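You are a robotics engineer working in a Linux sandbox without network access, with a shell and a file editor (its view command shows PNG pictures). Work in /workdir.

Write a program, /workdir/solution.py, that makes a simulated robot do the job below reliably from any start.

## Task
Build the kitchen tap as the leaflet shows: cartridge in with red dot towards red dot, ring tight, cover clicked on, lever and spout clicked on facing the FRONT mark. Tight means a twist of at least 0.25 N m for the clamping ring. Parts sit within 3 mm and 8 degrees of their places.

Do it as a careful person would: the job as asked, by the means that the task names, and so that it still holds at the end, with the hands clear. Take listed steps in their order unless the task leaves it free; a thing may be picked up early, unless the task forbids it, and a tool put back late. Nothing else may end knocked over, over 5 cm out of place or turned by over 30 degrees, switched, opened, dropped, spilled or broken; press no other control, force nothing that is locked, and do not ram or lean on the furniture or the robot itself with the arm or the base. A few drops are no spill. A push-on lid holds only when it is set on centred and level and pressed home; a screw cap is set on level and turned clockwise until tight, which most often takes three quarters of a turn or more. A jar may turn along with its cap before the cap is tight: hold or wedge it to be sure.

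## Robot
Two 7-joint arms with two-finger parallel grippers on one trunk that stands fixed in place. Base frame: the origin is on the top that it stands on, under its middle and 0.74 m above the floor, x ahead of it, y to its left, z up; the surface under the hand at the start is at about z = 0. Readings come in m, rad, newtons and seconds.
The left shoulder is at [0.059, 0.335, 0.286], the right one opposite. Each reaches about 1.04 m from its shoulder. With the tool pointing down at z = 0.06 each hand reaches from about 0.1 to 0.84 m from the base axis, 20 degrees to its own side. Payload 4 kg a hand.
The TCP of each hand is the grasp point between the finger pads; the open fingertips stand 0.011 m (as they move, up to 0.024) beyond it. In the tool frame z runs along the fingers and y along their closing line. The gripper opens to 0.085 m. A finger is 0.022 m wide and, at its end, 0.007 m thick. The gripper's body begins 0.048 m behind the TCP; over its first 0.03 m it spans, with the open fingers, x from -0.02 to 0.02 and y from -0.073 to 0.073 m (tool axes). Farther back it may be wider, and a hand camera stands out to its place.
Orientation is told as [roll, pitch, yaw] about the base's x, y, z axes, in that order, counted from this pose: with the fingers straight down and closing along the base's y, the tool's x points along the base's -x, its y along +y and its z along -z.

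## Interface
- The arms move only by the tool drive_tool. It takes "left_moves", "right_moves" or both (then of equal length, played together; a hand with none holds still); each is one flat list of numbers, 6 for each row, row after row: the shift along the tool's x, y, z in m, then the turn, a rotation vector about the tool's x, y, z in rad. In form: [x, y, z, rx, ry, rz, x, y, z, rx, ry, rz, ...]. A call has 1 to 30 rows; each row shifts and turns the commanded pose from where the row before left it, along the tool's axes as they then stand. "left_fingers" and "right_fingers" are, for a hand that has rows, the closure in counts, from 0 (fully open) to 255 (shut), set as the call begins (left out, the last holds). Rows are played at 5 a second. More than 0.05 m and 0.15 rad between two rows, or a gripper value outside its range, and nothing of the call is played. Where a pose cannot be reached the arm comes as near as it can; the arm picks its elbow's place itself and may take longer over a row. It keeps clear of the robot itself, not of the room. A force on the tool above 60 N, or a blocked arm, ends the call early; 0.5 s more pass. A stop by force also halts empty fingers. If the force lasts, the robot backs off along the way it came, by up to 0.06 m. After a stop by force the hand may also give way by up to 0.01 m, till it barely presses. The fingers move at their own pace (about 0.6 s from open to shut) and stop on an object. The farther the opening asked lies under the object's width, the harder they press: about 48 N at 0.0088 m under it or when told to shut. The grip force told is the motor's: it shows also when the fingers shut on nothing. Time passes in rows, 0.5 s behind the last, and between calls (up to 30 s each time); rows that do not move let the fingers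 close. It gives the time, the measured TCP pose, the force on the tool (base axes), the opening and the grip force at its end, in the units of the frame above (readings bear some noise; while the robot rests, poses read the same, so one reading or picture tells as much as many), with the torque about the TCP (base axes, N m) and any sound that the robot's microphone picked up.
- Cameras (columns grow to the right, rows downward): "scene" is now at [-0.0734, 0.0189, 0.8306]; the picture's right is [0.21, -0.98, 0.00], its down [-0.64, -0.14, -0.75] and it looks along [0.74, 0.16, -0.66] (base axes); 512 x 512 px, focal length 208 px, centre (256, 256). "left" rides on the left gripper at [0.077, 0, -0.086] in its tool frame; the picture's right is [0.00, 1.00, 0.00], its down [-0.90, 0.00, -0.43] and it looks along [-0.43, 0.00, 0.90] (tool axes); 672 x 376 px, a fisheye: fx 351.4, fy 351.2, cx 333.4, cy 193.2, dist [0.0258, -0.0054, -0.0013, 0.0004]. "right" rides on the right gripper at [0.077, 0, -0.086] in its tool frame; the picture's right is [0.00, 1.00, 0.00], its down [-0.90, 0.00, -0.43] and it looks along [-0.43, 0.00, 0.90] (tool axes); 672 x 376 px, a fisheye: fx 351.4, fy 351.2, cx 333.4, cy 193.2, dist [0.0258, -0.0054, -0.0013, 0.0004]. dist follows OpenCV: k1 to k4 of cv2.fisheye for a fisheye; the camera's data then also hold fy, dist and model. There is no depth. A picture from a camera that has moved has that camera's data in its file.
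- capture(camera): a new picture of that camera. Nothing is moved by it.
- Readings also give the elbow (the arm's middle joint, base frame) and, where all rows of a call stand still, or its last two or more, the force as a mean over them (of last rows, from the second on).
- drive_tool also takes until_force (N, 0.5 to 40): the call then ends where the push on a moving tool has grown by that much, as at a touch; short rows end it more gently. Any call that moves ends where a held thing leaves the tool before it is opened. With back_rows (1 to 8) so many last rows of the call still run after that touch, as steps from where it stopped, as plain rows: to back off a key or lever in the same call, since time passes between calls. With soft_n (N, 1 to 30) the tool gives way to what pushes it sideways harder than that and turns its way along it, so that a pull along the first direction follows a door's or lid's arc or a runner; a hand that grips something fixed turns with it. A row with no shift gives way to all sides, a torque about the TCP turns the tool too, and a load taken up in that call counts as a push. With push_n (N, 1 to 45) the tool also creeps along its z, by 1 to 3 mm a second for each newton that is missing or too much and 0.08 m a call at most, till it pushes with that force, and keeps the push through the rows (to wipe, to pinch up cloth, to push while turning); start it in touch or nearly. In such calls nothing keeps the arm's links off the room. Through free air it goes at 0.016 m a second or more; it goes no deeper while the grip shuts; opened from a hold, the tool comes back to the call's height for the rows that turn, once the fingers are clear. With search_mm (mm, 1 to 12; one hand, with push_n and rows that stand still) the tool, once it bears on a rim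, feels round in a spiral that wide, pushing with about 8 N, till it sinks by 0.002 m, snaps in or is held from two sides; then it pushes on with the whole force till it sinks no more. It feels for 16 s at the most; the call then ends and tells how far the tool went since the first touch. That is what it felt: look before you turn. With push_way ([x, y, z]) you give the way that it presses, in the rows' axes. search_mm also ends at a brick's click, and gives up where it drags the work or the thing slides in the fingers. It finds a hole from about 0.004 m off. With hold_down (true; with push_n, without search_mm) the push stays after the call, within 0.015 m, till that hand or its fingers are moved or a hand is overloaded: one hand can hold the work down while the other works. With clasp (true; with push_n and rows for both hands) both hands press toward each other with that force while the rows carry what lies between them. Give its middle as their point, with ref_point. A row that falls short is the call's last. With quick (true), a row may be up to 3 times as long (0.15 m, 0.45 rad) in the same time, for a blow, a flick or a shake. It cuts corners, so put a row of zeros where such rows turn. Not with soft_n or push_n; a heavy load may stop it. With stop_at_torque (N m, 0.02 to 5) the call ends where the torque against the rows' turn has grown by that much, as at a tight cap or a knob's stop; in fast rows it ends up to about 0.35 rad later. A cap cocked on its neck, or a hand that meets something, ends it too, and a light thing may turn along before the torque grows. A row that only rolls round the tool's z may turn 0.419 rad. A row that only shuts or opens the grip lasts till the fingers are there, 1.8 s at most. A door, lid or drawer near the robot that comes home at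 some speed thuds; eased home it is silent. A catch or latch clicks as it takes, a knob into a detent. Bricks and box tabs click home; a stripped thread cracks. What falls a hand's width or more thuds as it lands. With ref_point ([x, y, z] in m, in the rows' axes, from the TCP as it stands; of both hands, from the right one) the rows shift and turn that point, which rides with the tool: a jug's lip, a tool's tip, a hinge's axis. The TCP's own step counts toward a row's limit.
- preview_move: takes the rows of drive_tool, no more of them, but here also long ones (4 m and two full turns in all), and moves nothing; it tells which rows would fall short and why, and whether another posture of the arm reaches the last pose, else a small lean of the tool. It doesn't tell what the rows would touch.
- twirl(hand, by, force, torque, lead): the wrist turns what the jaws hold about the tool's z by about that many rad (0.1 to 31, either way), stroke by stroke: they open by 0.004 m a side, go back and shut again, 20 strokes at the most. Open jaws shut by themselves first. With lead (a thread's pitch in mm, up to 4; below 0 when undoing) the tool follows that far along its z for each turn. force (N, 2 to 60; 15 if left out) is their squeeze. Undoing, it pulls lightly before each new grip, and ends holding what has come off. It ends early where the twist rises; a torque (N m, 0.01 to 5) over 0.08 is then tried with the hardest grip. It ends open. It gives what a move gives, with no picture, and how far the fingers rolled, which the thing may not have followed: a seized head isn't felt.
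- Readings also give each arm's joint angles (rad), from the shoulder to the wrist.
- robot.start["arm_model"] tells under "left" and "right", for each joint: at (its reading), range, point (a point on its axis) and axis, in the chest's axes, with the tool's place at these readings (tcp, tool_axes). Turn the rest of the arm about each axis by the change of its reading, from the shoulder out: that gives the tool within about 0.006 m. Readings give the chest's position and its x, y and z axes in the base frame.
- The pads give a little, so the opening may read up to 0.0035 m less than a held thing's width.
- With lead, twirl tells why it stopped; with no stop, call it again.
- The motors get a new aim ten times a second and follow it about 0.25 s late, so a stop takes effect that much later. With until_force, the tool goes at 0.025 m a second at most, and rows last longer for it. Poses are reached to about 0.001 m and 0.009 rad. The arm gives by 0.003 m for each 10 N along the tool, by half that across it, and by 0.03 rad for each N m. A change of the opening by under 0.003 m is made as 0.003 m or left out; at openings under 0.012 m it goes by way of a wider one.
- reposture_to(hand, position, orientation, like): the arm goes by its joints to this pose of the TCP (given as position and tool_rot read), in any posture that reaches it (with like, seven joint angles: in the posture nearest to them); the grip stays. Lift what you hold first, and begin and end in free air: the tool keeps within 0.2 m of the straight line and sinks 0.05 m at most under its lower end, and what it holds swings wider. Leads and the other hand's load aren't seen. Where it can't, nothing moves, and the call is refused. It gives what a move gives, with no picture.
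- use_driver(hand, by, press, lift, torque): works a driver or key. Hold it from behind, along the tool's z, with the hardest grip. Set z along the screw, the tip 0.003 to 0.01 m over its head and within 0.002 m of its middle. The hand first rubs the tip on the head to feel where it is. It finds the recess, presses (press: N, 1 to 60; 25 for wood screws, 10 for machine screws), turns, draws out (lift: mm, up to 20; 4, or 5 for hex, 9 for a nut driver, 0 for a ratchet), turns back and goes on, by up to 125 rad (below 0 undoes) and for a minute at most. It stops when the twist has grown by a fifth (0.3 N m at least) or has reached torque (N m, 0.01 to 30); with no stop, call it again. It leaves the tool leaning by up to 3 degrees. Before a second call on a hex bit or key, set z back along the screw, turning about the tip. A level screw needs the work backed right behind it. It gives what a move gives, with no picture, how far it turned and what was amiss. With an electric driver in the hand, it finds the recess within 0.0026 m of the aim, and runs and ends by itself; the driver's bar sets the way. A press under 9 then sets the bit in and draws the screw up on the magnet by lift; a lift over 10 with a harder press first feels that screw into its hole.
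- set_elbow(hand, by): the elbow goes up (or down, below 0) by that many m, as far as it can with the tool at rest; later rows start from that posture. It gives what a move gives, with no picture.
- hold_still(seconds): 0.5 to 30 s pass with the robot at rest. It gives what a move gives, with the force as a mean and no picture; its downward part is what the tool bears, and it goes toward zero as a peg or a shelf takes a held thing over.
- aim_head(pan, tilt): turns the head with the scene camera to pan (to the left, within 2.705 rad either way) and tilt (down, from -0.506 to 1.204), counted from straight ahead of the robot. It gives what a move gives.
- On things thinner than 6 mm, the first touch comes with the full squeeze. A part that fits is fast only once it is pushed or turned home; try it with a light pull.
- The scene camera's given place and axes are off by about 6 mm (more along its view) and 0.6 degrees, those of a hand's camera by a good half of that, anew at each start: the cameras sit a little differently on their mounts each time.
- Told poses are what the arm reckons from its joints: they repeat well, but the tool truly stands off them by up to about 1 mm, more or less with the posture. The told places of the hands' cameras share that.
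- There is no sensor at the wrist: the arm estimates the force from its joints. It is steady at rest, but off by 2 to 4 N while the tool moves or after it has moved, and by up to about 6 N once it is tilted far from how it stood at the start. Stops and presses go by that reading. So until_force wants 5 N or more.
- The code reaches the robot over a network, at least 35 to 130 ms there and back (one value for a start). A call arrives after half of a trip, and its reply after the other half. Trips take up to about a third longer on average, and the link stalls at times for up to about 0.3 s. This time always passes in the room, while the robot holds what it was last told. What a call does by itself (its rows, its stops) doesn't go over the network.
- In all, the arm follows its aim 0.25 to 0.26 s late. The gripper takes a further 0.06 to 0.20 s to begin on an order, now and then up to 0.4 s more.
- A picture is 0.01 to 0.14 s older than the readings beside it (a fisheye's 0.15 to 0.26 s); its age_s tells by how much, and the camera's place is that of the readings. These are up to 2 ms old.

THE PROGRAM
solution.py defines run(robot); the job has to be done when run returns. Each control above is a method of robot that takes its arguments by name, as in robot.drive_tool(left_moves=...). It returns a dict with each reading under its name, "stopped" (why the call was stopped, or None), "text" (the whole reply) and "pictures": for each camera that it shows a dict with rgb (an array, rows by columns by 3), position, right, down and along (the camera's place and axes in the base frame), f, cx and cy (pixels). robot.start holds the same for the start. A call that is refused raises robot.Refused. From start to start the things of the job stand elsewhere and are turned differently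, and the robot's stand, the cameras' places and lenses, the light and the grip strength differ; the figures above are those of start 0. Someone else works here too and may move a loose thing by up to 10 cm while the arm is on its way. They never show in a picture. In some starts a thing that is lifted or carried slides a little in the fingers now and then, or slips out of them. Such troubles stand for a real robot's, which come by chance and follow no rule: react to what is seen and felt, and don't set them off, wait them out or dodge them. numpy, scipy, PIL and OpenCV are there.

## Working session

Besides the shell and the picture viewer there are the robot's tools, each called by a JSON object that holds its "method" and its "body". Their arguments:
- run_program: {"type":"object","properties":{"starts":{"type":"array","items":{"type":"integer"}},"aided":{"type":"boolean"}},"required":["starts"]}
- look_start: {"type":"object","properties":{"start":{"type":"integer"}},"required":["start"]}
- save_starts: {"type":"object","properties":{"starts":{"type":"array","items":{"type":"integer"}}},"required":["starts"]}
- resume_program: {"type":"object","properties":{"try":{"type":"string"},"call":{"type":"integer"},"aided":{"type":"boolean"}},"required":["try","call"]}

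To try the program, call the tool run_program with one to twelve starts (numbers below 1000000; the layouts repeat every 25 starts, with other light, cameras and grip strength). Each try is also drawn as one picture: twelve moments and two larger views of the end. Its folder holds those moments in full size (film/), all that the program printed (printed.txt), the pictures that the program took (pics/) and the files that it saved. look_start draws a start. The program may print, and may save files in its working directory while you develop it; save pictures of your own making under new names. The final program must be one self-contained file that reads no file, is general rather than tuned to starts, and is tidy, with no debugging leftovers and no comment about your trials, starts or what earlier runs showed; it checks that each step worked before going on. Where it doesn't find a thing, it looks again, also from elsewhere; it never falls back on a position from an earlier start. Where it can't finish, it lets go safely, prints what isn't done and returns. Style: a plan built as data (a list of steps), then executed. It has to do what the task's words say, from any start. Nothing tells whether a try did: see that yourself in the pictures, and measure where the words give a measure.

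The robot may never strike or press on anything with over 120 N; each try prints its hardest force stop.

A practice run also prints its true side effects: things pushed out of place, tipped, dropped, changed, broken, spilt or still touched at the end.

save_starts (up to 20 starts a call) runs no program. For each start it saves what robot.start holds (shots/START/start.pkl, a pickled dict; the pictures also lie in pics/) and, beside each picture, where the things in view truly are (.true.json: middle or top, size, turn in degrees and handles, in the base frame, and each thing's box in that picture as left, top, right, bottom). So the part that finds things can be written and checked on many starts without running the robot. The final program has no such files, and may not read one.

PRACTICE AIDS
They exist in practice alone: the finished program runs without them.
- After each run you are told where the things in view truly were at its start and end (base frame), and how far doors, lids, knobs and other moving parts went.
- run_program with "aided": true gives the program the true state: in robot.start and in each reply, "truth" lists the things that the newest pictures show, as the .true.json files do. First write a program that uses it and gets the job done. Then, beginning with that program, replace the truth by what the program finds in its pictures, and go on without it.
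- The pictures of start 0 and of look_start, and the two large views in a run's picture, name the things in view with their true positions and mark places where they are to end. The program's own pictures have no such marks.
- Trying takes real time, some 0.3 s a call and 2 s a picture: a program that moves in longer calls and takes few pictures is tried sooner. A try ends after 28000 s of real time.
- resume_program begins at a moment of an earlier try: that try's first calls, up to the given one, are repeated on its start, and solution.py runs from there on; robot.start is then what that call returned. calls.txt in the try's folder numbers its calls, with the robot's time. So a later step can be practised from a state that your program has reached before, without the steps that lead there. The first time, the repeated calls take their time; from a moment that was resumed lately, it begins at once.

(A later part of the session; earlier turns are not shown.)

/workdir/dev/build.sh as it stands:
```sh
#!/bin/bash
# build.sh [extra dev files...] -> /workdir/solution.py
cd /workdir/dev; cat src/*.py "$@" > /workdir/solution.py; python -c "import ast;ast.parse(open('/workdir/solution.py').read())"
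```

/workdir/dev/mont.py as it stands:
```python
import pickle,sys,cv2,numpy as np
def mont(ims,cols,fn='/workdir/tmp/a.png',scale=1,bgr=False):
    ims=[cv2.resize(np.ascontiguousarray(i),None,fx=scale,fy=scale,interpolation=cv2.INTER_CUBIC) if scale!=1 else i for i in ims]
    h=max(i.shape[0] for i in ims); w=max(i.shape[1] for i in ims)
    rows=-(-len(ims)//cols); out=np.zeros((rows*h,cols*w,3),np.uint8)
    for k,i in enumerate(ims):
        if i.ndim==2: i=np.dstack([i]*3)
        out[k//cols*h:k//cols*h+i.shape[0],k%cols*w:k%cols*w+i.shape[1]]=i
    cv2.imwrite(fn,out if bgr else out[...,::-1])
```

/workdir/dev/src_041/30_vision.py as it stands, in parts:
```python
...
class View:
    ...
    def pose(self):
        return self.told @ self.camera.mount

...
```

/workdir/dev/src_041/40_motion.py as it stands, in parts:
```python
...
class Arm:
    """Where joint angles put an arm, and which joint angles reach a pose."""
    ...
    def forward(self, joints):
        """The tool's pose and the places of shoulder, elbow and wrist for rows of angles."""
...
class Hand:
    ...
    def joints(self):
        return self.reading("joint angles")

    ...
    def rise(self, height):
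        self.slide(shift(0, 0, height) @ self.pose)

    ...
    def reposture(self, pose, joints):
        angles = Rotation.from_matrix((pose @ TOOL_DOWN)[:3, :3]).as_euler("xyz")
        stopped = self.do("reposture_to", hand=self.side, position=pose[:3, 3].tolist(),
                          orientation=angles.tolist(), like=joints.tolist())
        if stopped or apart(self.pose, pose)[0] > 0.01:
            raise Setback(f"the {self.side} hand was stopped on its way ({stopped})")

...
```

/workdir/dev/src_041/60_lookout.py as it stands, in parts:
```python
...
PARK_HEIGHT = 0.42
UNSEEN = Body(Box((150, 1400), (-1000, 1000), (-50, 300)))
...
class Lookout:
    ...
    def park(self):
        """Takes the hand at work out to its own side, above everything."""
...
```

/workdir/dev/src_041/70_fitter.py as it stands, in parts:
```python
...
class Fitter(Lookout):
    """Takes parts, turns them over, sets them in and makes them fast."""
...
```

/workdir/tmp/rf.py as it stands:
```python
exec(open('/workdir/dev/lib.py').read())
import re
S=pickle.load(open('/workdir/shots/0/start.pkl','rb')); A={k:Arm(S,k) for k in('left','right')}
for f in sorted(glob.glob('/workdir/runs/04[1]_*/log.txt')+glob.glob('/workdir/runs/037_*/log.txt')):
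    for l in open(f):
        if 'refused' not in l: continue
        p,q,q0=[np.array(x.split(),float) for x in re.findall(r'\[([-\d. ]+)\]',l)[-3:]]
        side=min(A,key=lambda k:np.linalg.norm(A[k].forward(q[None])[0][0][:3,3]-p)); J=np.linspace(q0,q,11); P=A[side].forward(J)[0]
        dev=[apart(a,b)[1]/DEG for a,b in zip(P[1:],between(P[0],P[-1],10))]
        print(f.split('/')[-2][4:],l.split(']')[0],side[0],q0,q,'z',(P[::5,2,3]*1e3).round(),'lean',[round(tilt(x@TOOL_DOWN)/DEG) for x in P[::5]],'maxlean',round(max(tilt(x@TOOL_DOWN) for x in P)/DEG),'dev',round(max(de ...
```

```bash
cd /workdir && OMP_NUM_THREADS=1 python tmp/rf.py | cut -c1-260 | head -70; for d in runs/041_*; do echo == $d; cat $d/printed.txt | cut -c1-200; done
```

```text
start303 [912s c453 l [ 0.14  0.81  0.03  0.94 -0.    1.44 -2.66] [ 0.18  0.96 -0.81  1.08 -1.   -0.17 -1.67] z [211. 283. 390.] lean [3, 52, 76] maxlean 76 dev 26 turn 79 it found no way there; no
start303 [914s c454 l [ 0.14  0.8   0.03  0.9  -0.    1.49 -2.66] [ 0.18  0.95 -0.82  1.06 -0.99 -0.15 -1.67] z [229. 301. 411.] lean [3, 53, 78] maxlean 78 dev 27 turn 81 it found no way there; no
start303 [916s c455 l [ 0.14  0.8   0.05  0.68 -0.02  1.72 -2.65] [ 0.21  0.8  -0.58  0.88 -1.2   0.03 -1.54] z [298. 420. 573.] lean [3, 58, 89] maxlean 89 dev 30 turn 92 it found no way there; no
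start303 [917s c456 l [ 0.14  0.8   0.04  0.68 -0.02  1.72 -2.65] [ 0.19  0.92 -0.83  0.88 -1.   -0.09 -1.64] z [298. 394. 530.] lean [3, 58, 88] maxlean 88 dev 31 turn 91 it found no way there; no
start300 [390s c164 r [-0.03  0.63 -0.29  1.9   1.22  0.02  0.5 ] [-0.42  0.7  -0.27  2.05  1.58 -0.81 -0.47] z [129. 136. 170.] lean [37, 46, 60] maxlean 60 dev 5 turn 67 it found no way there; no
start300 [395s c165 r [ 0.32  0.48 -0.35  1.66  0.81  0.96  1.54] [-0.46  0.56 -0.32  2.02  1.72 -0.82 -0.71] z [233. 219. 231.] lean [30, 45, 60] maxlean 60 dev 29 turn 120 it found no way there; no
start300 [401s c167 r [-0.09  0.42 -0.36  1.73  1.25  0.12  0.39] [-0.52  0.43 -0.39  1.94  1.89 -0.86 -0.99] z [332. 321. 298.] lean [56, 59, 60] maxlean 60 dev 10 turn 72 it found no way there; no
start300 [401s c167 r [-0.09  0.42 -0.36  1.73  1.25  0.12  0.39] [ 0.3   0.37 -0.39  1.33  0.64  1.31  1.84] z [332. 366. 378.] lean [56, 47, 30] maxlean 56 dev 13 turn 70 it found no way there; no
start300 [401s c167 r [-0.09  0.42 -0.36  1.73  1.25  0.12  0.39] [-0.19  1.11 -0.    1.22  2.25 -1.5  -0.71] z [332. 250. 101.] lean [56, 61, 60] maxlean 62 dev 22 turn 81 it found no way there; no
start300 [401s c167 r [-0.09  0.42 -0.36  1.73  1.25  0.12  0.39] [-0.19  1.   -0.    1.22  2.25 -1.57 -0.8 ] z [332. 291. 168.] lean [56, 64, 60] maxlean 64 dev 24 turn 81 it found no way there; no
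start300 [401s c167 r [-0.09  0.42 -0.36  1.73  1.25  0.12  0.39] [-0.19  0.91 -0.    1.18  2.25 -1.65 -0.89] z [332. 333. 232.] lean [56, 66, 60] maxlean 67 dev 26 turn 80 it found no way there; no
start300 [401s c167 r [-0.09  0.42 -0.36  1.73  1.25  0.12  0.39] [-0.19  0.83  0.    1.11  2.23 -1.74 -1.02] z [332. 382. 301.] lean [56, 70, 60] maxlean 70 dev 29 turn 81 it found no way there; no
start300 [401s c167 r [-0.09  0.42 -0.36  1.73  1.25  0.12  0.39] [-0.46  0.9  -0.22  1.91  1.65 -0.85 -0.41] z [332. 187. 102.] lean [56, 51, 60] maxlean 60 dev 5 turn 72 it found no way there; no
start300 [401s c167 r [-0.09  0.42 -0.36  1.73  1.25  0.12  0.39] [-0.49  0.75 -0.26  1.9   1.76 -0.86 -0.61] z [332. 233. 171.] lean [56, 54, 60] maxlean 60 dev 7 turn 72 it found no way there; no
start300 [401s c167 r [-0.09  0.42 -0.36  1.73  1.25  0.12  0.39] [-0.51  0.63 -0.29  1.87  1.87 -0.89 -0.82] z [332. 275. 228.] lean [56, 57, 60] maxlean 60 dev 9 turn 73 it found no way there; no
start300 [401s c167 r [-0.09  0.42 -0.36  1.73  1.25  0.12  0.39] [-0.55  0.5  -0.34  1.79  1.99 -0.95 -1.05] z [332. 333. 303.] lean [56, 61, 60] maxlean 61 dev 12 turn 72 it found no way there; no
start300 [401s c167 r [-0.09  0.42 -0.36  1.73  1.25  0.12  0.39] [-0.25  1.19  0.    1.    2.29 -1.62 -0.79] z [332. 272. 103.] lean [56, 65, 60] maxlean 65 dev 25 turn 80 it found no way there; no
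start300 [401s c167 r [-0.09  0.42 -0.36  1.73  1.25  0.12  0.39] [-0.25  1.09 -0.    0.99  2.28 -1.69 -0.87] z [332. 314. 170.] lean [56, 67, 60] maxlean 67 dev 27 turn 80 it found no way there; no
start300 [401s c167 r [-0.09  0.42 -0.36  1.73  1.25  0.12  0.39] [-0.25  1.01 -0.    0.96  2.26 -1.77 -0.96] z [332. 353. 233.] lean [56, 70, 60] maxlean 70 dev 29 turn 81 it found no way there; no
start300 [401s c167 r [-0.09  0.42 -0.36  1.73  1.25  0.12  0.39] [-0.25  0.95  0.    0.87  2.23 -1.87 -1.08] z [332. 402. 300.] lean [56, 74, 60] maxlean 74 dev 33 turn 81 it found no way there; no
start300 [806s c384 r [ 0.23  0.57 -0.64  1.86  0.92  1.2   0.75] [-0.07  0.66 -0.32  1.87  1.54 -0.05  0.13] z [171. 138. 132.] lean [30, 31, 39] maxlean 39 dev 8 turn 54 it found no way there; no
start300 [808s c385 r [ 0.18  0.48 -0.71  1.77  0.84  1.31  0.89] [-0.1   0.55 -0.36  1.81  1.51 -0.03  0.13] z [231. 219. 226.] lean [30, 37, 48] maxlean 48 dev 10 turn 59 it found no way there; no
start300 [809s c386 r [ 0.35  0.34 -0.45  1.64  0.67  1.38  1.12] [-0.02  0.42 -0.22  1.71  1.44 -0.06  0.17] z [302. 326. 350.] lean [30, 47, 59] maxlean 59 dev 14 turn 66 it found no way there; no
start300 [811s c387 r [ 0.34  0.29 -0.46  1.45  0.64  1.58  1.27] [-0.03  0.34 -0.24  1.54  1.42 -0.03  0.14] z [380. 442. 501.] lean [30, 55, 73] maxlean 73 dev 18 turn 78 it found no way there; no
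start300 [816s c388 r [-0.04  0.6  -0.31  1.74  1.34  0.29  0.5 ] [-0.46  0.91 -0.22  2.02  2.08 -0.98 -0.31] z [197.  90.  90.] lean [43, 40, 60] maxlean 60 dev 10 turn 79 it found no way there; no
start300 [818s c389 r [-0.06  0.5  -0.34  1.74  1.38  0.25  0.39] [-0.49  0.71 -0.27  2.02  2.16 -1.07 -0.52] z [269. 181. 170.] lean [49, 47, 60] maxlean 60 dev 11 turn 79 it found no way there; no
start300 [819s c390 r [-0.06  0.43 -0.34  1.72  1.38  0.19  0.32] [-0.53  0.58 -0.31  1.99  2.2  -1.16 -0.68] z [329. 252. 228.] lean [55, 53, 60] maxlean 60 dev 13 turn 80 it found no way there; no
start300 [821s c391 r [-0.13  0.37 -0.43  1.68  1.44  0.15  0.2 ] [-0.58  0.45 -0.38  1.91  2.24 -1.28 -0.87] z [402. 340. 298.] lean [62, 59, 60] maxlean 63 dev 14 turn 80 it found no way there; no
start300 [962s c456 r [-0.56  0.48 -0.33  2.18  2.16 -0.78 -0.74] [ 0.04  0.58 -0.32  1.95  1.47  0.32 -0.13] z [167. 141. 135.] lean [44, 37, 34] maxlean 44 dev 7 turn 51 it found no way there; no
start300 [964s c457 r [-0.65  0.34 -0.43  2.1   2.29 -0.91 -0.97] [-0.02  0.47 -0.39  1.88  1.52  0.32 -0.19] z [231. 237. 235.] lean [44, 46, 45] maxlean 47 dev 10 turn 54 it found no way there; no
start300 [966s c458 r [-0.31  0.18  0.    1.99  2.28 -1.18 -1.08] [ 0.16  0.34 -0.17  1.78  1.51  0.25 -0.17] z [302. 338. 357.] lean [45, 53, 58] maxlean 58 dev 13 turn 63 it found no way there; no
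start300 [968s c459 r [-0.56  0.48 -0.33  2.18  2.16 -0.78 -0.75] [ 0.04  0.58 -0.32  1.95  1.47  0.32 -0.13] z [167. 141. 135.] lean [44, 37, 34] maxlean 44 dev 7 turn 52 it found no way there; no
start300 [968s c459 r [-0.56  0.48 -0.33  2.18  2.16 -0.78 -0.75] [-0.61  0.44 -0.38  2.29  0.4  -0.09 -0.67] z [167. 177. 125.] lean [44, 47, 32] maxlean 48 dev 10 turn 103 it found no way there; no
start300 [970s c460 r [-0.64  0.34 -0.41  2.1   2.28 -0.92 -0.97] [-0.5   0.27 -0.24  2.21  0.57 -0.02 -0.94] z [232. 264. 207.] lean [45, 53, 39] maxlean 53 dev 11 turn 107 it found no way there; no
start300 [970s c460 r [-0.64  0.34 -0.41  2.1   2.28 -0.92 -0.97] [-0.61  0.44 -0.38  2.29  0.4  -0.09 -0.67] z [232. 234. 125.] lean [45, 54, 32] maxlean 55 dev 14 turn 103 it found no way there; no
start300 [972s c461 r [-0.64  0.34 -0.41  2.1   2.28 -0.92 -0.97] [-0.5   0.27 -0.24  2.21  0.57 -0.02 -0.94] z [232. 264. 207.] lean [45, 53, 39] maxlean 53 dev 11 turn 107 it found no way there; no
start300 [972s c461 r [-0.64  0.34 -0.41  2.1   2.28 -0.92 -0.97] [-0.62  0.52 -0.48  1.96  0.92  0.08 -0.95] z [232. 249. 181.] lean [45, 52, 39] maxlean 52 dev 12 turn 90 it found no way there; no
start300 [972s c461 r [-0.64  0.34 -0.41  2.1   2.28 -0.92 -0.97] [-0.64  0.47 -0.51  1.93  0.92  0.14 -0.99] z [232. 264. 213.] lean [45, 53, 41] maxlean 53 dev 12 turn 93 it found no way there; no
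start300 [974s c462 r [-0.81  0.23 -0.59  1.98  2.38 -1.08 -1.18] [-0.67  0.34 -0.51  1.82  0.92  0.19 -1.1 ] z [301. 383. 329.] lean [45, 63, 51] maxlean 64 dev 16 turn 101 it found no way there; no
start300 [976s c463 r [-0.34  0.09 -0.04  1.82  2.35 -1.36 -1.3 ] [-0.41  0.23 -0.2   1.65  0.88  0.13 -1.21] z [379. 517. 484.] lean [44, 74, 68] maxlean 78 dev 19 turn 107 it found no way there; no
start300 [976s c463 r [-0.34  0.09 -0.04  1.82  2.35 -1.36 -1.3 ] [ 0.11  0.44 -0.14  1.81  1.62 -0.05 -0.42] z [379. 358. 278.] lean [44, 54, 52] maxlean 55 dev 13 turn 47 it found no way there; no
start300 [976s c463 r [-0.34  0.09 -0.04  1.82  2.35 -1.36 -1.3 ] [ 0.1   0.38 -0.16  1.79  1.6   0.   -0.37] z [379. 381. 328.] lean [44, 56, 56] maxlean 58 dev 13 turn 52 it found no way there; no
start300 [976s c463 r [-0.34  0.09 -0.04  1.82  2.35 -1.36 -1.3 ] [ 0.09  0.33 -0.17  1.76  1.58  0.06 -0.31] z [379. 403. 377.] lean [44, 58, 60] maxlean 62 dev 14 turn 59 it found no way there; no
start300 [976s c463 r [-0.34  0.09 -0.04  1.82  2.35 -1.36 -1.3 ] [ 0.08  0.28 -0.19  1.7   1.57  0.13 -0.24] z [379. 433. 444.] lean [44, 61, 67] maxlean 67 dev 16 turn 66 it found no way there; no
start300 [976s c463 r [-0.34  0.09 -0.04  1.82  2.35 -1.36 -1.3 ] [-0.38  0.26 -0.02  2.04  0.56 -0.26 -0.97] z [379. 455. 334.] lean [44, 74, 61] maxlean 75 dev 18 turn 108 it found no way there; no
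start300 [976s c463 r [-0.34  0.09 -0.04  1.82  2.35 -1.36 -1.3 ] [-0.38  0.18 -0.02  2.    0.64 -0.21 -1.1 ] z [379. 475. 389.] lean [44, 74, 65] maxlean 76 dev 17 turn 110 it found no way there; no
start300 [976s c463 r [-0.34  0.09 -0.04  1.82  2.35 -1.36 -1.3 ] [-0.38  0.11 -0.02  1.94  0.71 -0.14 -1.23] z [379. 498. 447.] lean [44, 75, 69] maxlean 78 dev 16 turn 113 it found no way there; no
start300 [1060s c509 r [ 0.19  0.32  0.49  2.2  -1.02  0.8  -1.03] [ 0.35  0.63  0.04  1.84 -1.63 -0.5  -0.34] z [170. 160. 165.] lean [30, 35, 46] maxlean 46 dev 9 turn 58 it found no way there; no
start300 [1062s c510 r [-0.2   0.18  0.    2.09 -0.72  0.83 -1.41] [ 0.14  0.51 -0.23  1.77 -1.48 -0.54 -0.49] z [232. 268. 278.] lean [31, 47, 55] maxlean 55 dev 13 turn 58 it found no way there; no
start300 [1062s c510 r [-0.2   0.18  0.    2.09 -0.72  0.83 -1.41] [ 0.32  0.59  0.03  1.83 -1.79 -0.62 -0.05] z [232. 234. 188.] lean [31, 44, 47] maxlean 47 dev 20 turn 65 it found no way there; no
start300 [1062s c510 r [-0.2   0.18  0.    2.09 -0.72  0.83 -1.41] [ 0.47  0.55  0.3   1.77 -1.86 -0.61  0.12] z [232. 260. 258.] lean [31, 47, 55] maxlean 55 dev 22 turn 74 it found no way there; no
start300 [1216s c593 r [ 0.3   0.29  0.53  2.25 -1.11  0.66 -1.22] [ 0.41  0.62  0.06  1.87 -1.68 -0.56 -0.43] z [169. 164. 165.] lean [30, 37, 46] maxlean 46 dev 9 turn 58 it found no way there; no
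start300 [1219s c594 r [-0.13  0.14  0.01  2.14 -0.72  0.68 -1.66] [ 0.17  0.5  -0.23  1.79 -1.48 -0.61 -0.62] z [230. 275. 282.] lean [30, 48, 56] maxlean 56 dev 13 turn 56 it found no way there; no
start300 [1219s c594 r [-0.13  0.14  0.01  2.14 -0.72  0.68 -1.66] [ 0.36  0.58  0.04  1.85 -1.88 -0.67 -0.1 ] z [230. 239. 182.] lean [30, 45, 45] maxlean 46 dev 21 turn 63 it found no way there; no
start300 [1219s c594 r [-0.13  0.14  0.01  2.14 -0.72  0.68 -1.66] [ 0.51  0.53  0.31  1.79 -1.95 -0.66  0.07] z [230. 269. 255.] lean [30, 48, 53] maxlean 53 dev 23 turn 71 it found no way there; no
start303 [466s c205 r [-0.03  0.64 -0.4   1.98  1.34  0.19 -0.02] [-0.56  0.65 -0.29  2.25  2.11 -1.   -0.37] z [ 97. 104. 169.] lean [29, 40, 60] maxlean 60 dev 6 turn 56 it found no way there; no
start303 [476s c207 r [-0.08  0.52 -0.46  1.91  1.33  0.21 -0.06] [-0.62  0.49 -0.37  2.21  2.18 -1.11 -0.57] z [192. 193. 230.] lean [40, 47, 60] maxlean 60 dev 9 turn 60 it found no way there; no
start303 [487s c209 r [ 0.04  0.39 -0.32  1.8   1.29  0.18 -0.07] [-0.34  0.28 -0.    2.13  2.16 -1.39 -0.69] z [310. 296. 302.] lean [52, 54, 60] maxlean 60 dev 13 turn 66 it found no way there; no
start303 [499s c211 r [ 0.16  0.26 -0.14  1.64  1.31  0.17 -0.13] [-0.34  0.14 -0.    1.99  2.19 -1.55 -0.92] z [479. 432. 380.] lean [69, 65, 60] maxlean 70 dev 16 turn 77 it found no way there; no
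start303 [499s c211 r [ 0.16  0.26 -0.14  1.64  1.31  0.17 -0.13] [ 0.08  0.97  0.21  1.63  2.41 -1.57 -0.25] z [479. 235. 103.] lean [69, 51, 60] maxlean 69 dev 19 turn 108 it found no way there; no
start303 [499s c211 r [ 0.16  0.26 -0.14  1.64  1.31  0.17 -0.13] [ 0.09  0.84  0.23  1.63  2.43 -1.68 -0.33] z [479. 277. 171.] lean [69, 53, 60] maxlean 69 dev 20 turn 109 it found no way there; no
start303 [499s c211 r [ 0.16  0.26 -0.14  1.64  1.31  0.17 -0.13] [ 0.11  0.74  0.26  1.6   2.43 -1.79 -0.41] z [479. 317. 229.] lean [69, 56, 60] maxlean 69 dev 21 turn 109 it found no way there; no
start303 [499s c211 r [ 0.16  0.26 -0.14  1.64  1.31  0.17 -0.13] [-0.05  0.63 -0.    1.52  2.49 -1.84 -0.62] z [479. 377. 300.] lean [69, 61, 60] maxlean 70 dev 22 turn 109 it found no way there; no
start303 [499s c211 r [ 0.16  0.26 -0.14  1.64  1.31  0.17 -0.13] [-0.41  0.62 -0.3   2.38  1.88 -0.92 -0.23] z [479. 218. 171.] lean [69, 47, 60] maxlean 69 dev 12 turn 77 it found no way there; no
start303 [1182s c576 r [ 0.11  1.07 -0.83  1.57  0.29  1.46  2.38] [-0.25  0.6  -0.31  2.43 -1.1   0.67 -0.27] z [ 91. 136. 110.] lean [45, 56, 45] maxlean 56 dev 171 turn 121 it found no way there; no
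start307 [431s c171 r [-0.22  0.62 -0.43  2.    0.9   0.02 -0.54] [-0.34  0.67 -0.28  2.17  2.19 -1.05 -0.42] z [117. 142. 169.] lean [34, 49, 60] maxlean 60 dev 10 turn 83 it found no way there; no
start307 [441s c174 r [-0.15  0.47 -0.32  1.94  0.92  0.06 -0.64] [-0.39  0.52 -0.34  2.13  2.24 -1.16 -0.59] z [202. 222. 229.] lean [41, 53, 60] maxlean 60 dev 12 turn 89 it found no way there; no
start307 [452s c177 r [-0.05  0.34 -0.18  1.84  0.86  0.02 -0.68] [-0.14  0.33 -0.    2.06  2.2  -1.44 -0.68] z [326. 336. 301.] lean [55, 63, 60] maxlean 63 dev 16 turn 93 it found no way there; no
start307 [465s c180 r [-0.05  0.26 -0.19  1.67  0.91  0.06 -0.89] [-0.14  0.2  -0.    1.92  2.22 -1.6  -0.9 ] z [465. 466. 379.] lean [67, 73, 60] maxlean 76 dev 18 turn 100 it found no way there; no
start307 [544s c224 r [ 0.13  0.35 -0.46  2.18  1.29  0.07  0.3 ] [-0.52  0.43 -0.41  2.35  2.01 -1.   -0.5 ] z [184. 187. 229.] lean [36, 45, 60] maxlean 60 dev 6 turn 62 it found no way there; no
== runs/041_start300
Done: cartridge in, red dot towards red dot
Setback: there is no place to set the clamping ring down
[401s c167]
Done: clamping ring tight
[753s c358] laid cover (465.4,-200.6,34.0) y0.2 t90.3
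[849s c406] laid cover (424.6,-243.3,28.1) y71.7 t179.9
[872s c417] shove cover (424.7,-241.6,25.4) y-47.5 t179.7
[909s c429] shoved (424.7,-241.6,25.4) y-47.5 t179.7 -> (440.0,-208.3,25.6) y56.3 t179.5 hoped (442.4,-201.1,25.4) y-47.5 t179.7
[927s c435] turn over cover (439.8,-208.3,25.5) y-18.3 t179.6
[1026s c489] turn over cover (457.1,-238.7,34.1) y60.1 t90.3
[1115s c535] turn over cover (464.1,-249.0,25.5) y-78.3 t179.6
[1182s c573] turn over cover (473.3,-243.9,34.0) y46.2 t89.2
Done: cover clicked on
[1398s c689] shove lever (478.7,196.4,10.7) y26.5 t17.0
[1433s c701] shoved (478.7,196.4,10.7) y26.5 t17.0 -> (507.8,189.1,8.4) y13.4 t14.9 hoped (519.8,178.9,10.7) y26.5 t17.0
Done: lever clicked on, facing FRONT
Done: spout clicked in, facing FRONT
[1832s c879] cpu 290s
== runs/041_start303
Setback: the cartridge slipped out of the fingers
[256s c97]
Done: cartridge in, red dot towards red dot
[521s c226] laid clamping ring (339.9,-87.7,40.1) y0.2 t89.6
[629s c282] laid clamping ring (353.6,-138.7,21.5) y-169.6 t179.6
[641s c289] shove clamping ring (353.1,-137.8,21.8) y1.4 t179.8
[682s c302] shoved (353.1,-137.8,21.8) y1.4 t179.8 -> (379.6,-111.0,21.8) y-92.8 t178.4 hoped (384.3,-106.5,21.8) y1.4 t179.8
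[700s c308] turn over clamping ring (379.6,-111.0,21.8) y-84.0 t178.1
Setback: the clamping ring slipped out of the fingers
[726s c326]
[769s c342] turn over clamping ring (378.6,-109.2,21.4) y-80.9 t178.4
[840s c382] turn over clamping ring (376.9,-154.9,30.6) y0.1 t89.9
Done: clamping ring tight
[1210s c593] laid cover (266.0,-98.3,34.2) y89.8 t90.2
[1273s c635] laid cover (255.6,-96.0,29.0) y127.4 t179.8
[1296s c645] shove cover (257.1,-96.7,25.4) y-110.2 t177.8
[1334s c658] shoved (257.1,-96.7,25.4) y-110.2 t177.8 -> (290.9,-82.9,24.6) y133.6 t179.1 hoped (298.6,-79.4,25.4) y-110.2 t177.8
[1350s c664] turn over cover (291.3,-83.2,24.6) y39.7 t177.6
Setback: the cover slipped out of the fingers
[1382s c685]
[1418s c701] turn over cover (136.3,6.0,16.9) y-27.3 t178.6
[1498s c743] turn over cover (235.8,-87.0,34.0) y46.9 t87.9
Setback: there is no place to set the cover down
[1535s c762]
[1572s c785] turn over cover (234.2,-85.6,33.5) y47.5 t88.0
Setback: there is no place to set the cover down
[1607s c804]
[1644s c827] turn over cover (244.1,-92.7,32.8) y47.9 t87.9
Setback: the cover slipped out of the fingers
[1679s c847]
[1725s c864] turn over cover (212.9,-139.1,25.2) y-98.9 t178.6
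Setback: the cover slipped out of the fingers
[1760s c883]
[1798s c899] turn over cover (197.3,-267.5,16.4) y-114.8 t178.6
Setback: the cover slipped out of the fingers
[1824s c917]
[1866s c933] turn over cover (197.9,-262.1,16.3) y162.4 t178.7
[2019s c998] turn over cover (244.1,-157.0,34.3) y19.6 t90.6
Setback: there is no place to set the cover down
[2056s c1017]
[2092s c1040] turn over cover (244.5,-155.0,34.8) y20.2 t92.2
Setback: there is no place to set the cover down
[2126s c1059]
[2163s c1082] turn over cover (245.1,-158.4,34.3) y19.4 t89.7
Setback: there is no place to set the cover down
[2198s c1101]
[2235s c1124] turn over cover (246.3,-158.6,35.3) y20.7 t90.9
Setback: there is no place to set the cover down
NOT done: cover clicked on
NOT done: lever clicked on, facing FRONT
NOT done: spout clicked in, facing FRONT
[2296s c1162] cpu 384s
== runs/041_start307
Done: cartridge in, red dot towards red dot
[493s c197] laid clamping ring (326.8,-95.6,35.7) y-179.9 t90.2
[586s c244] laid clamping ring (289.3,-59.5,27.4) y-100.7 t179.8
[610s c254] shove clamping ring (289.2,-59.0,22.1) y148.8 t179.6
[655s c273] shoved (289.2,-59.0,22.1) y148.8 t179.6 -> (310.4,-20.7,20.2) y-80.8 t159.3 hoped (320.6,-27.9,22.1) y148.8 t179.6
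[674s c279] turn over clamping ring (310.5,-21.3,20.2) y-91.0 t160.5
[751s c322] turn over clamping ring (341.2,-106.4,31.2) y-30.1 t89.9
Setback: the clamping ring slipped out of the fingers
[873s c389]
Done: clamping ring tight
Setback: the cover slipped out of the fingers
[1191s c559]
Setback: the cover is no longer where it was
[1239s c579]
Setback: the cover slipped out of the fingers
[1317s c619]
Done: cover clicked on
[1474s c707] shove lever (523.6,210.7,11.1) y64.3 t10.9
[1516s c722] shoved (523.6,210.7,11.1) y64.3 t10.9 -> (505.1,190.2,13.8) y52.6 t90.0 hoped (493.3,179.2,11.1) y64.3 t10.9
[1538s c728] turn over lever (504.8,190.2,13.6) y52.5 t90.5
[1538s c728] shove lever (504.8,190.2,13.6) y52.5 t90.5
[1582s c740] turn over lever (448.4,230.3,13.7) y60.7 t90.3
Setback: the lever slipped out of the fingers
[1616s c759]
[1665s c775] turn over lever (466.1,225.4,8.3) y47.3 t29.8
[1665s c775] shove lever (466.1,225.4,8.3) y47.3 t29.8
[1702s c787] turn over lever (434.1,248.6,1.7) y48.4 t10.8
[1702s c787] shove lever (434.1,248.6,1.7) y48.4 t10.8
Setback: the lever lies where it can't be taken
[1702s c787]
[1732s c793] turn over lever (434.3,248.6,2.4) y48.5 t11.3
Done: lever clicked on, facing FRONT
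Done: spout clicked in, facing FRONT
[2177s c1013] cpu 408s
== runs/041_start323
[214s c73] shove cartridge (312.9,-274.8,26.2) y161.0 t90.4
[259s c87] shoved (312.9,-274.8,26.2) y161.0 t90.4 -> (316.9,-252.9,26.1) y-173.0 t90.0 hoped (329.7,-234.4,26.2) y161.0 t90.4
[280s c93] turn over cartridge (316.7,-253.1,25.7) y-169.6 t90.1
Done: cartridge in, red dot towards red dot
[578s c246] laid clamping ring (339.2,-148.4,33.4) y44.9 t90.4
[681s c296] laid clamping ring (343.4,-155.5,27.6) y-40.2 t179.7
[705s c306] shove clamping ring (343.1,-154.9,21.8) y-158.6 t179.8
[747s c319] shoved (343.1,-154.9,21.8) y-158.6 t179.8 -> (372.4,-124.0,20.5) y-115.9 t159.9 hoped (375.0,-123.6,21.8) y-158.6 t179.8
[765s c325] turn over clamping ring (372.4,-124.2,20.4) y-72.5 t160.8
[841s c369] turn over clamping ring (359.9,-159.4,31.6) y-74.9 t90.0
Done: clamping ring tight
[1252s c589] laid cover (217.9,-138.4,35.3) y90.1 t89.8
[1335s c632] laid cover (672.6,107.5,28.3) y-151.8 t179.9
[1360s c645] shove cover (672.2,107.7,26.4) y3.5 t179.6
[1399s c660] shoved (672.2,107.7,26.4) y3.5 t179.6 -> (641.7,77.8,25.1) y41.7 t160.1 hoped (641.3,77.0,26.4) y3.5 t179.6
[1420s c666] turn over cover (641.7,77.9,25.0) y38.9 t159.4
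[1502s c711] turn over cover (360.7,-191.3,34.3) y164.3 t89.9
Done: cover clicked on
Done: lever clicked on, facing FRONT
Done: spout clicked in, facing FRONT
[2079s c1008] cpu 332s
```

```bash
cd /workdir && grep -n -B4 -A6 "912s c453" runs/037_start303/log.txt | cut -c1-230; echo; grep -n -B6 -A3 "1182s c576" runs/041_start303/log.txt | cut -c1-260; echo; sed -n '/1498s c743/,/1572s/p' runs/041_start303/log.txt | cut -c1-220 | head -50; head -c 1500 runs/041_start300/calls.txt; grep -h "refused" runs/041_start300/log.txt | head -1
```

```text
87-[856s c430] cand lever 8.5s 0.63 (492.0,51.8,109.2) y42.7 t1.2 0.27 (518.7,84.5,41.0) y45.8 t6.1
88-[856s c430] seen lever [-0.1 -0.3 0.2 -0.1 -1.2 0.0]
89-[882s c436] cand spout 7.3s 0.42 (614.2,283.0,9.6) y55.8 t3.3 0.17 (720.4,209.4,4.0) y-124.5 t1.6
90-[910s c452] took spout left gap 20.7 lean 3 hover-fit [-0.4 -0.3 -0.0 -0.3 0.2 -0.1] 10 holds
91:[912s c453]   refused reposture_to was refused: it found no way there; nothing moved [ 0.812 -0.165  0.39 ] [ 0.18  0.96 -0.81  1.08 -1.   -0.17 -1.67] from [ 0.14  0.81  0.03  0.94 -0.    1.44 -2.66]
92-[914s c454]   refused reposture_to was refused: it found no way there; nothing moved [ 0.813 -0.168  0.41 ] [ 0.18  0.95 -0.82  1.06 -0.99 -0.15 -1.67] from [ 0.14  0.8   0.03  0.9  -0.    1.49 -2.66]
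93-[916s c455]   refused reposture_to was refused: it found no way there; nothing moved [ 0.841 -0.117  0.572] [ 0.21  0.8  -0.58  0.88 -1.2   0.03 -1.54] from [ 0.14  0.8   0.05  0.68 -0.02  1.72 -2.65]
94-[917s c456]   refused reposture_to was refused: it found no way there; nothing moved [ 0.834 -0.16   0.533] [ 0.19  0.92 -0.83  0.88 -1.   -0.09 -1.64] from [ 0.14  0.8   0.04  0.68 -0.02  1.72 -2.65]
95-[922s c460] hold [-0.7 -0.4 0.0 -0.2 -0.1 0.0] support 0.45
96-[922s c460]   seat [0.2 -0.2 -0.2 -0.0 -0.0 -0.0] h 60.4
97-[933s c471] hold [-0.4 0.2 -0.0 -0.1 -0.0 -0.0] support 0.46

105-[1124s c553] cand clamping ring 3.7s 0.57 (492.3,51.4,85.4) y43.0 t1.6
106-[1124s c553] seen clamping ring [0.1 -0.2 0.1 0.4 -0.7 -0.0]
107-[1124s c553]   examine clamping ring True middle [492.  51.  94.] true ([0.493, 0.051, 0.093], 44.0, 0)
108-[1143s c559] cand cover 4.1s 0.53 (273.2,-113.7,7.8) y0.0 t0.4
109-[1143s c559]   examine cover True middle [ 273. -114.   19.] true ([0.274, -0.114, 0.018], 45.0, 0)
110-[1180s c575] took cover right gap 52.1 lean 45 hover-fit [-0.8 -0.2 0.2 -0.1 0.2 0.0] 1 holds
111:[1182s c576]   refused reposture_to was refused: it found no way there; nothing moved [ 0.273 -0.122  0.109] [-0.25  0.6  -0.31  2.43 -1.1   0.67 -0.27] from [ 0.11  1.07 -0.83  1.57  0.29  1.46  2.38]
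112-[1196s c582] hold [-1.2 -0.6 0.6 0.0 -0.2 -0.1] support 0.38
113-[1225s c602] cand cover 3.4s 0.42 (259.0,-97.4,34.2) y90.8 t89.9
114-[1225s c602]   examine cover True middle [ 262. -108.   34.] true ([0.262, -0.106, 0.035], -164.0, 90)

[1498s c743] cand cover 4.0s 0.41 (235.8,-87.0,34.0) y46.9 t87.9 0.20 (222.2,-74.5,33.0) y36.4 t85.4
[1498s c743]   examine cover True middle [228. -95.  34.] true ([0.23, -0.094, 0.035], -44.0, 90)
[1533s c761] took cover left gap 51.7 lean 32 hover-fit [0.5 -0.1 -0.3 -0.8 -0.4 -0.0] 1 holds
[1535s c762]   reach failed left 1 options set_down
[1535s c762]   reach failed left 1 options set_down
[1535s c762] SETBACK there is no place to set the cover down
[1538s c763]   bear 1 [ 0.1 -1.6 -0.1] [-282.4 73.3 8.7 2.4 -88.8 2.1]
[1540s c766] hold [0.2 0.4 -0.3 -0.0 -0.0 -0.1] support 0.60
[1572s c785] cand cover 4.2s 0.44 (234.2,-85.6,33.5) y47.5 t88.0
1 1.6 s drive_tool
2 3.2 s drive_tool
3 9.1 s reposture_to
4 14.8 s reposture_to
5 20.4 s reposture_to
6 25.9 s reposture_to
7 27.1 s aim_head
8 28.4 s hold_still
9 28.6 s capture
10 38.5 s reposture_to
11 43.4 s reposture_to
12 44.7 s hold_still
13 44.8 s capture
14 49.4 s reposture_to
15 50.8 s hold_still
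16 51.0 s capture
17 54.1 s reposture_to
18 55.5 s hold_still
19 55.6 s capture
20 59.1 s reposture_to
21 60.5 s hold_still
22 60.6 s capture
23 63.8 s reposture_to
24 65.1 s hold_still
25 65.3 s capture
26 68.0 s reposture_to
27 69.3 s hold_still
28 69.4 s capture
29 79.7 s reposture_to
30 81.7 s reposture_to
31 83.0 s hold_still
32 83.2 s capture
33 89.5 s reposture_to
34 90.9 s hold_still
35 91.0 s capture
36 96.9 s reposture_to
37 98.2 s hold_still
38 98.3 s capture
39 110.0 s reposture_to
40 116.0 s reposture_to
41 117.3 s hold_still
42 117.4 s capture
43 121.8 s reposture_to
44 123.2 s hold_still
45 123.3 s capture
46 126.0 s reposture_to
47 127.3 s hold_still
48 127.4 s capture
49 132.0 s reposture_to
50 133.4 s hold_still
51 133.5 s capture
52 135.9 s reposture_to
53 137.3 s hold_still
54 137.4 s capture
55 139.7 s reposture_to
56 141.1 s hold_still
57 141.2 s capture
58 151.5 s reposture_to
59 153.9 s reposture_to
60 155.2 s hold_still
61 155.4 s capture
62 161.6 s reposture_to
63 162.9 s hold_still
64 163.1 s capture
65 169.4 s reposture_to
66 170.7 s hold_still
67 170.8 s capture
68 204.4 s reposture_to
69 205.8 s hold_still
70 205.9 s capture
71 212.3 s repostu[390s c164]   refused reposture_to was refused: it found no way there; nothing moved [ 0.572 -0.183  0.17 ] [-0.42  0.7  -0.27  2.05  1.58 -0.81 -0.47] from [-0.03  0.63 -0.29  1.9   1.22  0.02  0.5 ]
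```

```bash
cd /workdir && cat > dev/e10.py <<'EOF'

def run(robot):
    f=Fitter(robot); f.bench.unexplored=[UNSEEN]
    for hand in f.hands: hand.rise(PARK_HEIGHT-hand.pose[2,3])
    for f.hand in f.hands: f.park()
    h=f.hands[1]
    def go(q):
        q=np.array(q,float); P=h.arm.forward(q[None])[0][0]; q0=h.joints
        try: h.reposture(P,q); r='ok'
        except Setback as e: r='REFUSED '+str(e)[-40:]
        print(q0.round(2),'->',q,r,h.joints.round(2)); return r=='ok'
    home=[0.3,0.37,-0.39,1.33,0.64,1.31,1.84]
    pairs=[([-0.09,0.42,-0.36,1.73,1.25,0.12,0.39],[-0.52,0.43,-0.39,1.94,1.89,-0.86,-0.99]),
           ([-0.09,0.42,-0.36,1.73,1.25,0.12,0.39],home),
           ([0.35,0.34,-0.45,1.64,0.67,1.38,1.12],[-0.02,0.42,-0.22,1.71,1.44,-0.06,0.17]),
           ([0.34,0.29,-0.46,1.45,0.64,1.58,1.27],[-0.03,0.34,-0.24,1.54,1.42,-0.03,0.14]),
           ([-0.13,0.37,-0.43,1.68,1.44,0.15,0.2],[-0.58,0.45,-0.38,1.91,2.24,-1.28,-0.87]),
           ([-0.31,0.18,0.,1.99,2.28,-1.18,-1.08],[0.16,0.34,-0.17,1.78,1.51,0.25,-0.17]),
           ([-0.34,0.09,-0.04,1.82,2.35,-1.36,-1.3],[0.09,0.33,-0.17,1.76,1.58,0.06,-0.31]),
           ([-0.05,0.26,-0.19,1.67,0.91,0.06,-0.89],[-0.14,0.2,-0.,1.92,2.22,-1.6,-0.9])]
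    for a,b in pairs:
        go(a) and go(b); print()
EOF
dev/build.sh e10.py
```

```text
(no output)
```

{"method": "run_program", "body": {"starts": [300]}}

```text
start 300: the program ran to its end; ended at 96 s after 22 calls; force stops 0; side effects: none; picture: runs/042_start300/film.png
truly, at the start (base frame, m): tap slab middle [0.54, 0.009, 0.047], turned 6.0 degrees; tap cartridge middle [0.568, -0.271, 0.052], turned 80.0 degrees; clamping ring middle [0.586, -0.174, 0.016], turned -144.0 degrees; tap cover middle [0.477, -0.212, 0.018], turned 80.0 degrees; tap lever middle [0.496, 0.161, 0.011], turned 26.0 degrees; tap spout middle [0.505, 0.335, 0.08], turned 90.0 degrees; tap leaflet middle [0.249, -0.057, 0.133], turned 88.0 degrees; valve parts board middle [0.521, -0.22, 0.009], turned 80.0 degrees; spout parts board middle [0.51, 0.29, 0.018], turned 90.0 degrees
truly, at the end (base frame, m): tap slab middle [0.54, 0.009, 0.047], turned 6.0 degrees; tap cartridge middle [0.568, -0.271, 0.052], turned 80.0 degrees; clamping ring middle [0.586, -0.174, 0.016], turned -144.0 degrees; tap cover middle [0.477, -0.212, 0.018], turned 80.0 degrees; tap lever middle [0.496, 0.161, 0.011], turned 26.0 degrees; tap spout middle [0.505, 0.335, 0.08], turned 90.0 degrees; tap leaflet middle [0.249, -0.057, 0.133], turned 88.0 degrees; valve parts board middle [0.521, -0.22, 0.009], turned 80.0 degrees
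[-1.57  0.38 -1.6   1.42  0.38  1.72 -0.75] -> [-0.09  0.42 -0.36  1.73  1.25  0.12  0.39] ok [-0.09  0.42 -0.36  1.73  1.23  0.12  0.41]
[-0.09  0.42 -0.36  1.73  1.23  0.12  0.41] -> [-0.52  0.43 -0.39  1.94  1.89 -0.86 -0.99] ok [-0.5   0.43 -0.37  1.94  1.88 -0.87 -0.99]

[-0.5   0.43 -0.37  1.94  1.88 -0.87 -0.99] -> [-0.09  0.42 -0.36  1.73  1.25  0.12  0.39] ok [-0.1   0.42 -0.37  1.73  1.25  0.12  0.4 ]
[-0.1   0.42 -0.37  1.73  1.25  0.12  0.4 ] -> [ 0.3   0.37 -0.39  1.33  0.64  1.31  1.84] ok [ 0.29  0.38 -0.41  1.32  0.65  1.32  1.83]

[ 0.29  0.38 -0.41  1.32  0.65  1.32  1.83] -> [ 0.35  0.34 -0.45  1.64  0.67  1.38  1.12] ok [ 0.36  0.34 -0.43  1.64  0.66  1.37  1.13]
[ 0.36  0.34 -0.43  1.64  0.66  1.37  1.13] -> [-0.02  0.42 -0.22  1.71  1.44 -0.06  0.17] ok [-0.04  0.42 -0.25  1.71  1.35 -0.04  0.27]

[-0.04  0.42 -0.25  1.71  1.35 -0.04  0.27] -> [ 0.34  0.29 -0.46  1.45  0.64  1.58  1.27] ok [ 0.32  0.29 -0.48  1.45  0.65  1.58  1.27]
[ 0.32  0.29 -0.48  1.45  0.65  1.58  1.27] -> [-0.03  0.34 -0.24  1.54  1.42 -0.03  0.14] ok [-0.    0.34 -0.2   1.54  1.31 -0.04  0.24]

[-0.    0.34 -0.2   1.54  1.31 -0.04  0.24] -> [-0.13  0.37 -0.43  1.68  1.44  0.15  0.2 ] ok [-0.13  0.37 -0.42  1.68  1.43  0.14  0.22]
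[-0.13  0.37 -0.42  1.68  1.43  0.14  0.22] -> [-0.58  0.45 -0.38  1.91  2.24 -1.28 -0.87] ok [-0.56  0.44 -0.35  1.92  2.23 -1.29 -0.86]

[-0.56  0.44 -0.35  1.92  2.23 -1.29 -0.86] -> [-0.31  0.18  0.    1.99  2.28 -1.18 -1.08] ok [-0.3   0.18  0.01  1.99  2.28 -1.18 -1.08]
[-0.3   0.18  0.01  1.99  2.28 -1.18 -1.08] -> [ 0.16  0.34 -0.17  1.78  1.51  0.25 -0.17] ok [ 0.17  0.34 -0.16  1.78  1.51  0.24 -0.17]

[ 0.17  0.34 -0.16  1.78  1.51  0.24 -0.17] -> [-0.34  0.09 -0.04  1.82  2.35 -1.36 -1.3 ] ok [-0.24  0.09  0.07  1.83  2.34 -1.37 -1.29]
[-0.24  0.09  0.07  1.83  2.34 -1.37 -1.29] -> [ 0.09  0.33 -0.17  1.76  1.58  0.06 -0.31] ok [ 0.09  0.33 -0.17  1.76  1.65  0.05 -0.38]

[ 0.09  0.33 -0.17  1.76  1.65  0.05 -0.38] -> [-0.05  0.26 -0.19  1.67  0.91  0.06 -0.89] ok [-0.06  0.26 -0.2   1.67  0.91  0.06 -0.89]
[-0.06  0.26 -0.2   1.67  0.91  0.06 -0.89] -> [-0.14  0.2  -0.    1.92  2.22 -1.6  -0.9 ] ok [-0.15  0.2  -0.01  1.92  2.22 -1.6  -0.9 ]
```

```bash
cd /workdir && cat > tmp/rf2.py <<'EOF'
exec(open('/workdir/dev/lib.py').read())
import re
S=pickle.load(open('/workdir/shots/0/start.pkl','rb')); A={k:Arm(S,k) for k in('left','right')}
out=[]
for f in sorted(glob.glob('/workdir/runs/0[34]*/log.txt')):
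    for l in open(f):
        if 'refused' not in l or 'from [' not in l: continue
        try: p,q,q0=[np.array(x.split(),float) for x in re.findall(r'\[([-\d. ]+)\]',l)[-3:]]
        except Exception: continue
        if len(q)!=7 or len(q0)!=7: continue
        side=min(A,key=lambda k:np.linalg.norm(A[k].forward(q[None])[0][0][:3,3]-p)); J=np.linspace(q0,q,21); P=A[side].forward(J)[0]
        up=P[:,2,:3]; a=np.degrees(np.arccos(np.clip(up@up[0],-1,1)))
        out.append((round(a.max()),round(a[-1]),f.split('/')[-2],l.split(']')[0],q0,q))
for o in sorted(out,key=lambda o:o[0])[:30]: print(*o)
print(len(out))
EOF
OMP_NUM_THREADS=1 python tmp/rf2.py
```

```text
12 12 041_start300 [972s c461 [-0.64  0.34 -0.41  2.1   2.28 -0.92 -0.97] [-0.64  0.47 -0.51  1.93  0.92  0.14 -0.99]
13 8 041_start307 [452s c177 [-0.05  0.34 -0.18  1.84  0.86  0.02 -0.68] [-0.14  0.33 -0.    2.06  2.2  -1.44 -0.68]
14 14 041_start300 [972s c461 [-0.64  0.34 -0.41  2.1   2.28 -0.92 -0.97] [-0.62  0.52 -0.48  1.96  0.92  0.08 -0.95]
19 14 041_start300 [974s c462 [-0.81  0.23 -0.59  1.98  2.38 -1.08 -1.18] [-0.67  0.34 -0.51  1.82  0.92  0.19 -1.1 ]
19 19 041_start307 [441s c174 [-0.15  0.47 -0.32  1.94  0.92  0.06 -0.64] [-0.39  0.52 -0.34  2.13  2.24 -1.16 -0.59]
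19 8 041_start307 [465s c180 [-0.05  0.26 -0.19  1.67  0.91  0.06 -0.89] [-0.14  0.2  -0.    1.92  2.22 -1.6  -0.9 ]
20 20 041_start300 [970s c460 [-0.64  0.34 -0.41  2.1   2.28 -0.92 -0.97] [-0.5   0.27 -0.24  2.21  0.57 -0.02 -0.94]
20 20 041_start300 [972s c461 [-0.64  0.34 -0.41  2.1   2.28 -0.92 -0.97] [-0.5   0.27 -0.24  2.21  0.57 -0.02 -0.94]
26 26 041_start300 [968s c459 [-0.56  0.48 -0.33  2.18  2.16 -0.78 -0.75] [-0.61  0.44 -0.38  2.29  0.4  -0.09 -0.67]
26 26 041_start300 [970s c460 [-0.64  0.34 -0.41  2.1   2.28 -0.92 -0.97] [-0.61  0.44 -0.38  2.29  0.4  -0.09 -0.67]
26 26 041_start307 [431s c171 [-0.22  0.62 -0.43  2.    0.9   0.02 -0.54] [-0.34  0.67 -0.28  2.17  2.19 -1.05 -0.42]
32 28 041_start300 [976s c463 [-0.34  0.09 -0.04  1.82  2.35 -1.36 -1.3 ] [-0.38  0.26 -0.02  2.04  0.56 -0.26 -0.97]
33 28 041_start300 [976s c463 [-0.34  0.09 -0.04  1.82  2.35 -1.36 -1.3 ] [-0.41  0.23 -0.2   1.65  0.88  0.13 -1.21]
33 32 041_start300 [976s c463 [-0.34  0.09 -0.04  1.82  2.35 -1.36 -1.3 ] [-0.38  0.18 -0.02  2.    0.64 -0.21 -1.1 ]
36 36 041_start300 [976s c463 [-0.34  0.09 -0.04  1.82  2.35 -1.36 -1.3 ] [-0.38  0.11 -0.02  1.94  0.71 -0.14 -1.23]
41 41 041_start323 [655s c279 [ 0.05  0.47 -0.44  1.99  1.42  0.03  0.13] [-0.12  0.73 -0.54  1.76  0.62  0.78  1.25]
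41 41 041_start323 [902s c395 [-0.54  0.62 -1.25  1.88  1.01  0.72  0.48] [-0.23  0.6  -0.5   1.73  2.02 -0.86 -0.47]
46 46 041_start300 [976s c463 [-0.34  0.09 -0.04  1.82  2.35 -1.36 -1.3 ] [ 0.11  0.44 -0.14  1.81  1.62 -0.05 -0.42]
51 51 041_start300 [962s c456 [-0.56  0.48 -0.33  2.18  2.16 -0.78 -0.74] [ 0.04  0.58 -0.32  1.95  1.47  0.32 -0.13]
51 51 041_start300 [976s c463 [-0.34  0.09 -0.04  1.82  2.35 -1.36 -1.3 ] [ 0.1   0.38 -0.16  1.79  1.6   0.   -0.37]
51 51 041_start307 [781s c341 [-0.04  0.4  -0.67  2.17  1.36  0.13  0.23] [ 0.5   0.19 -0.77  1.87  0.67  1.33  1.12]
52 52 041_start300 [968s c459 [-0.56  0.48 -0.33  2.18  2.16 -0.78 -0.75] [ 0.04  0.58 -0.32  1.95  1.47  0.32 -0.13]
53 53 041_start300 [964s c457 [-0.65  0.34 -0.43  2.1   2.29 -0.91 -0.97] [-0.02  0.47 -0.39  1.88  1.52  0.32 -0.19]
53 53 041_start303 [466s c205 [-0.03  0.64 -0.4   1.98  1.34  0.19 -0.02] [-0.56  0.65 -0.29  2.25  2.11 -1.   -0.37]
53 53 041_start303 [476s c207 [-0.08  0.52 -0.46  1.91  1.33  0.21 -0.06] [-0.62  0.49 -0.37  2.21  2.18 -1.11 -0.57]
53 53 041_start307 [703s c297 [ 0.28  0.35 -0.97  1.89  0.56  1.04  2.19] [-0.06  0.43 -0.66  2.01  1.4  -0.06  0.79]
53 53 041_start307 [708s c299 [ 0.27  0.36 -0.98  1.89  0.56  1.04  2.2 ] [-0.06  0.43 -0.66  2.01  1.4  -0.06  0.79]
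54 54 041_start300 [806s c384 [ 0.23  0.57 -0.64  1.86  0.92  1.2   0.75] [-0.07  0.66 -0.32  1.87  1.54 -0.05  0.13]
54 54 041_start307 [555s c227 [ 0.11  0.53 -0.52  2.25  1.39  0.1   0.23] [-0.43  0.62 -0.3   2.4   1.89 -0.91 -0.22]
54 54 041_start323 [870s c388 [-0.03  0.6  -0.43  2.05  1.38  0.15  0.05] [-0.6   0.64 -0.29  2.26  2.15 -1.01 -0.36]
115
```

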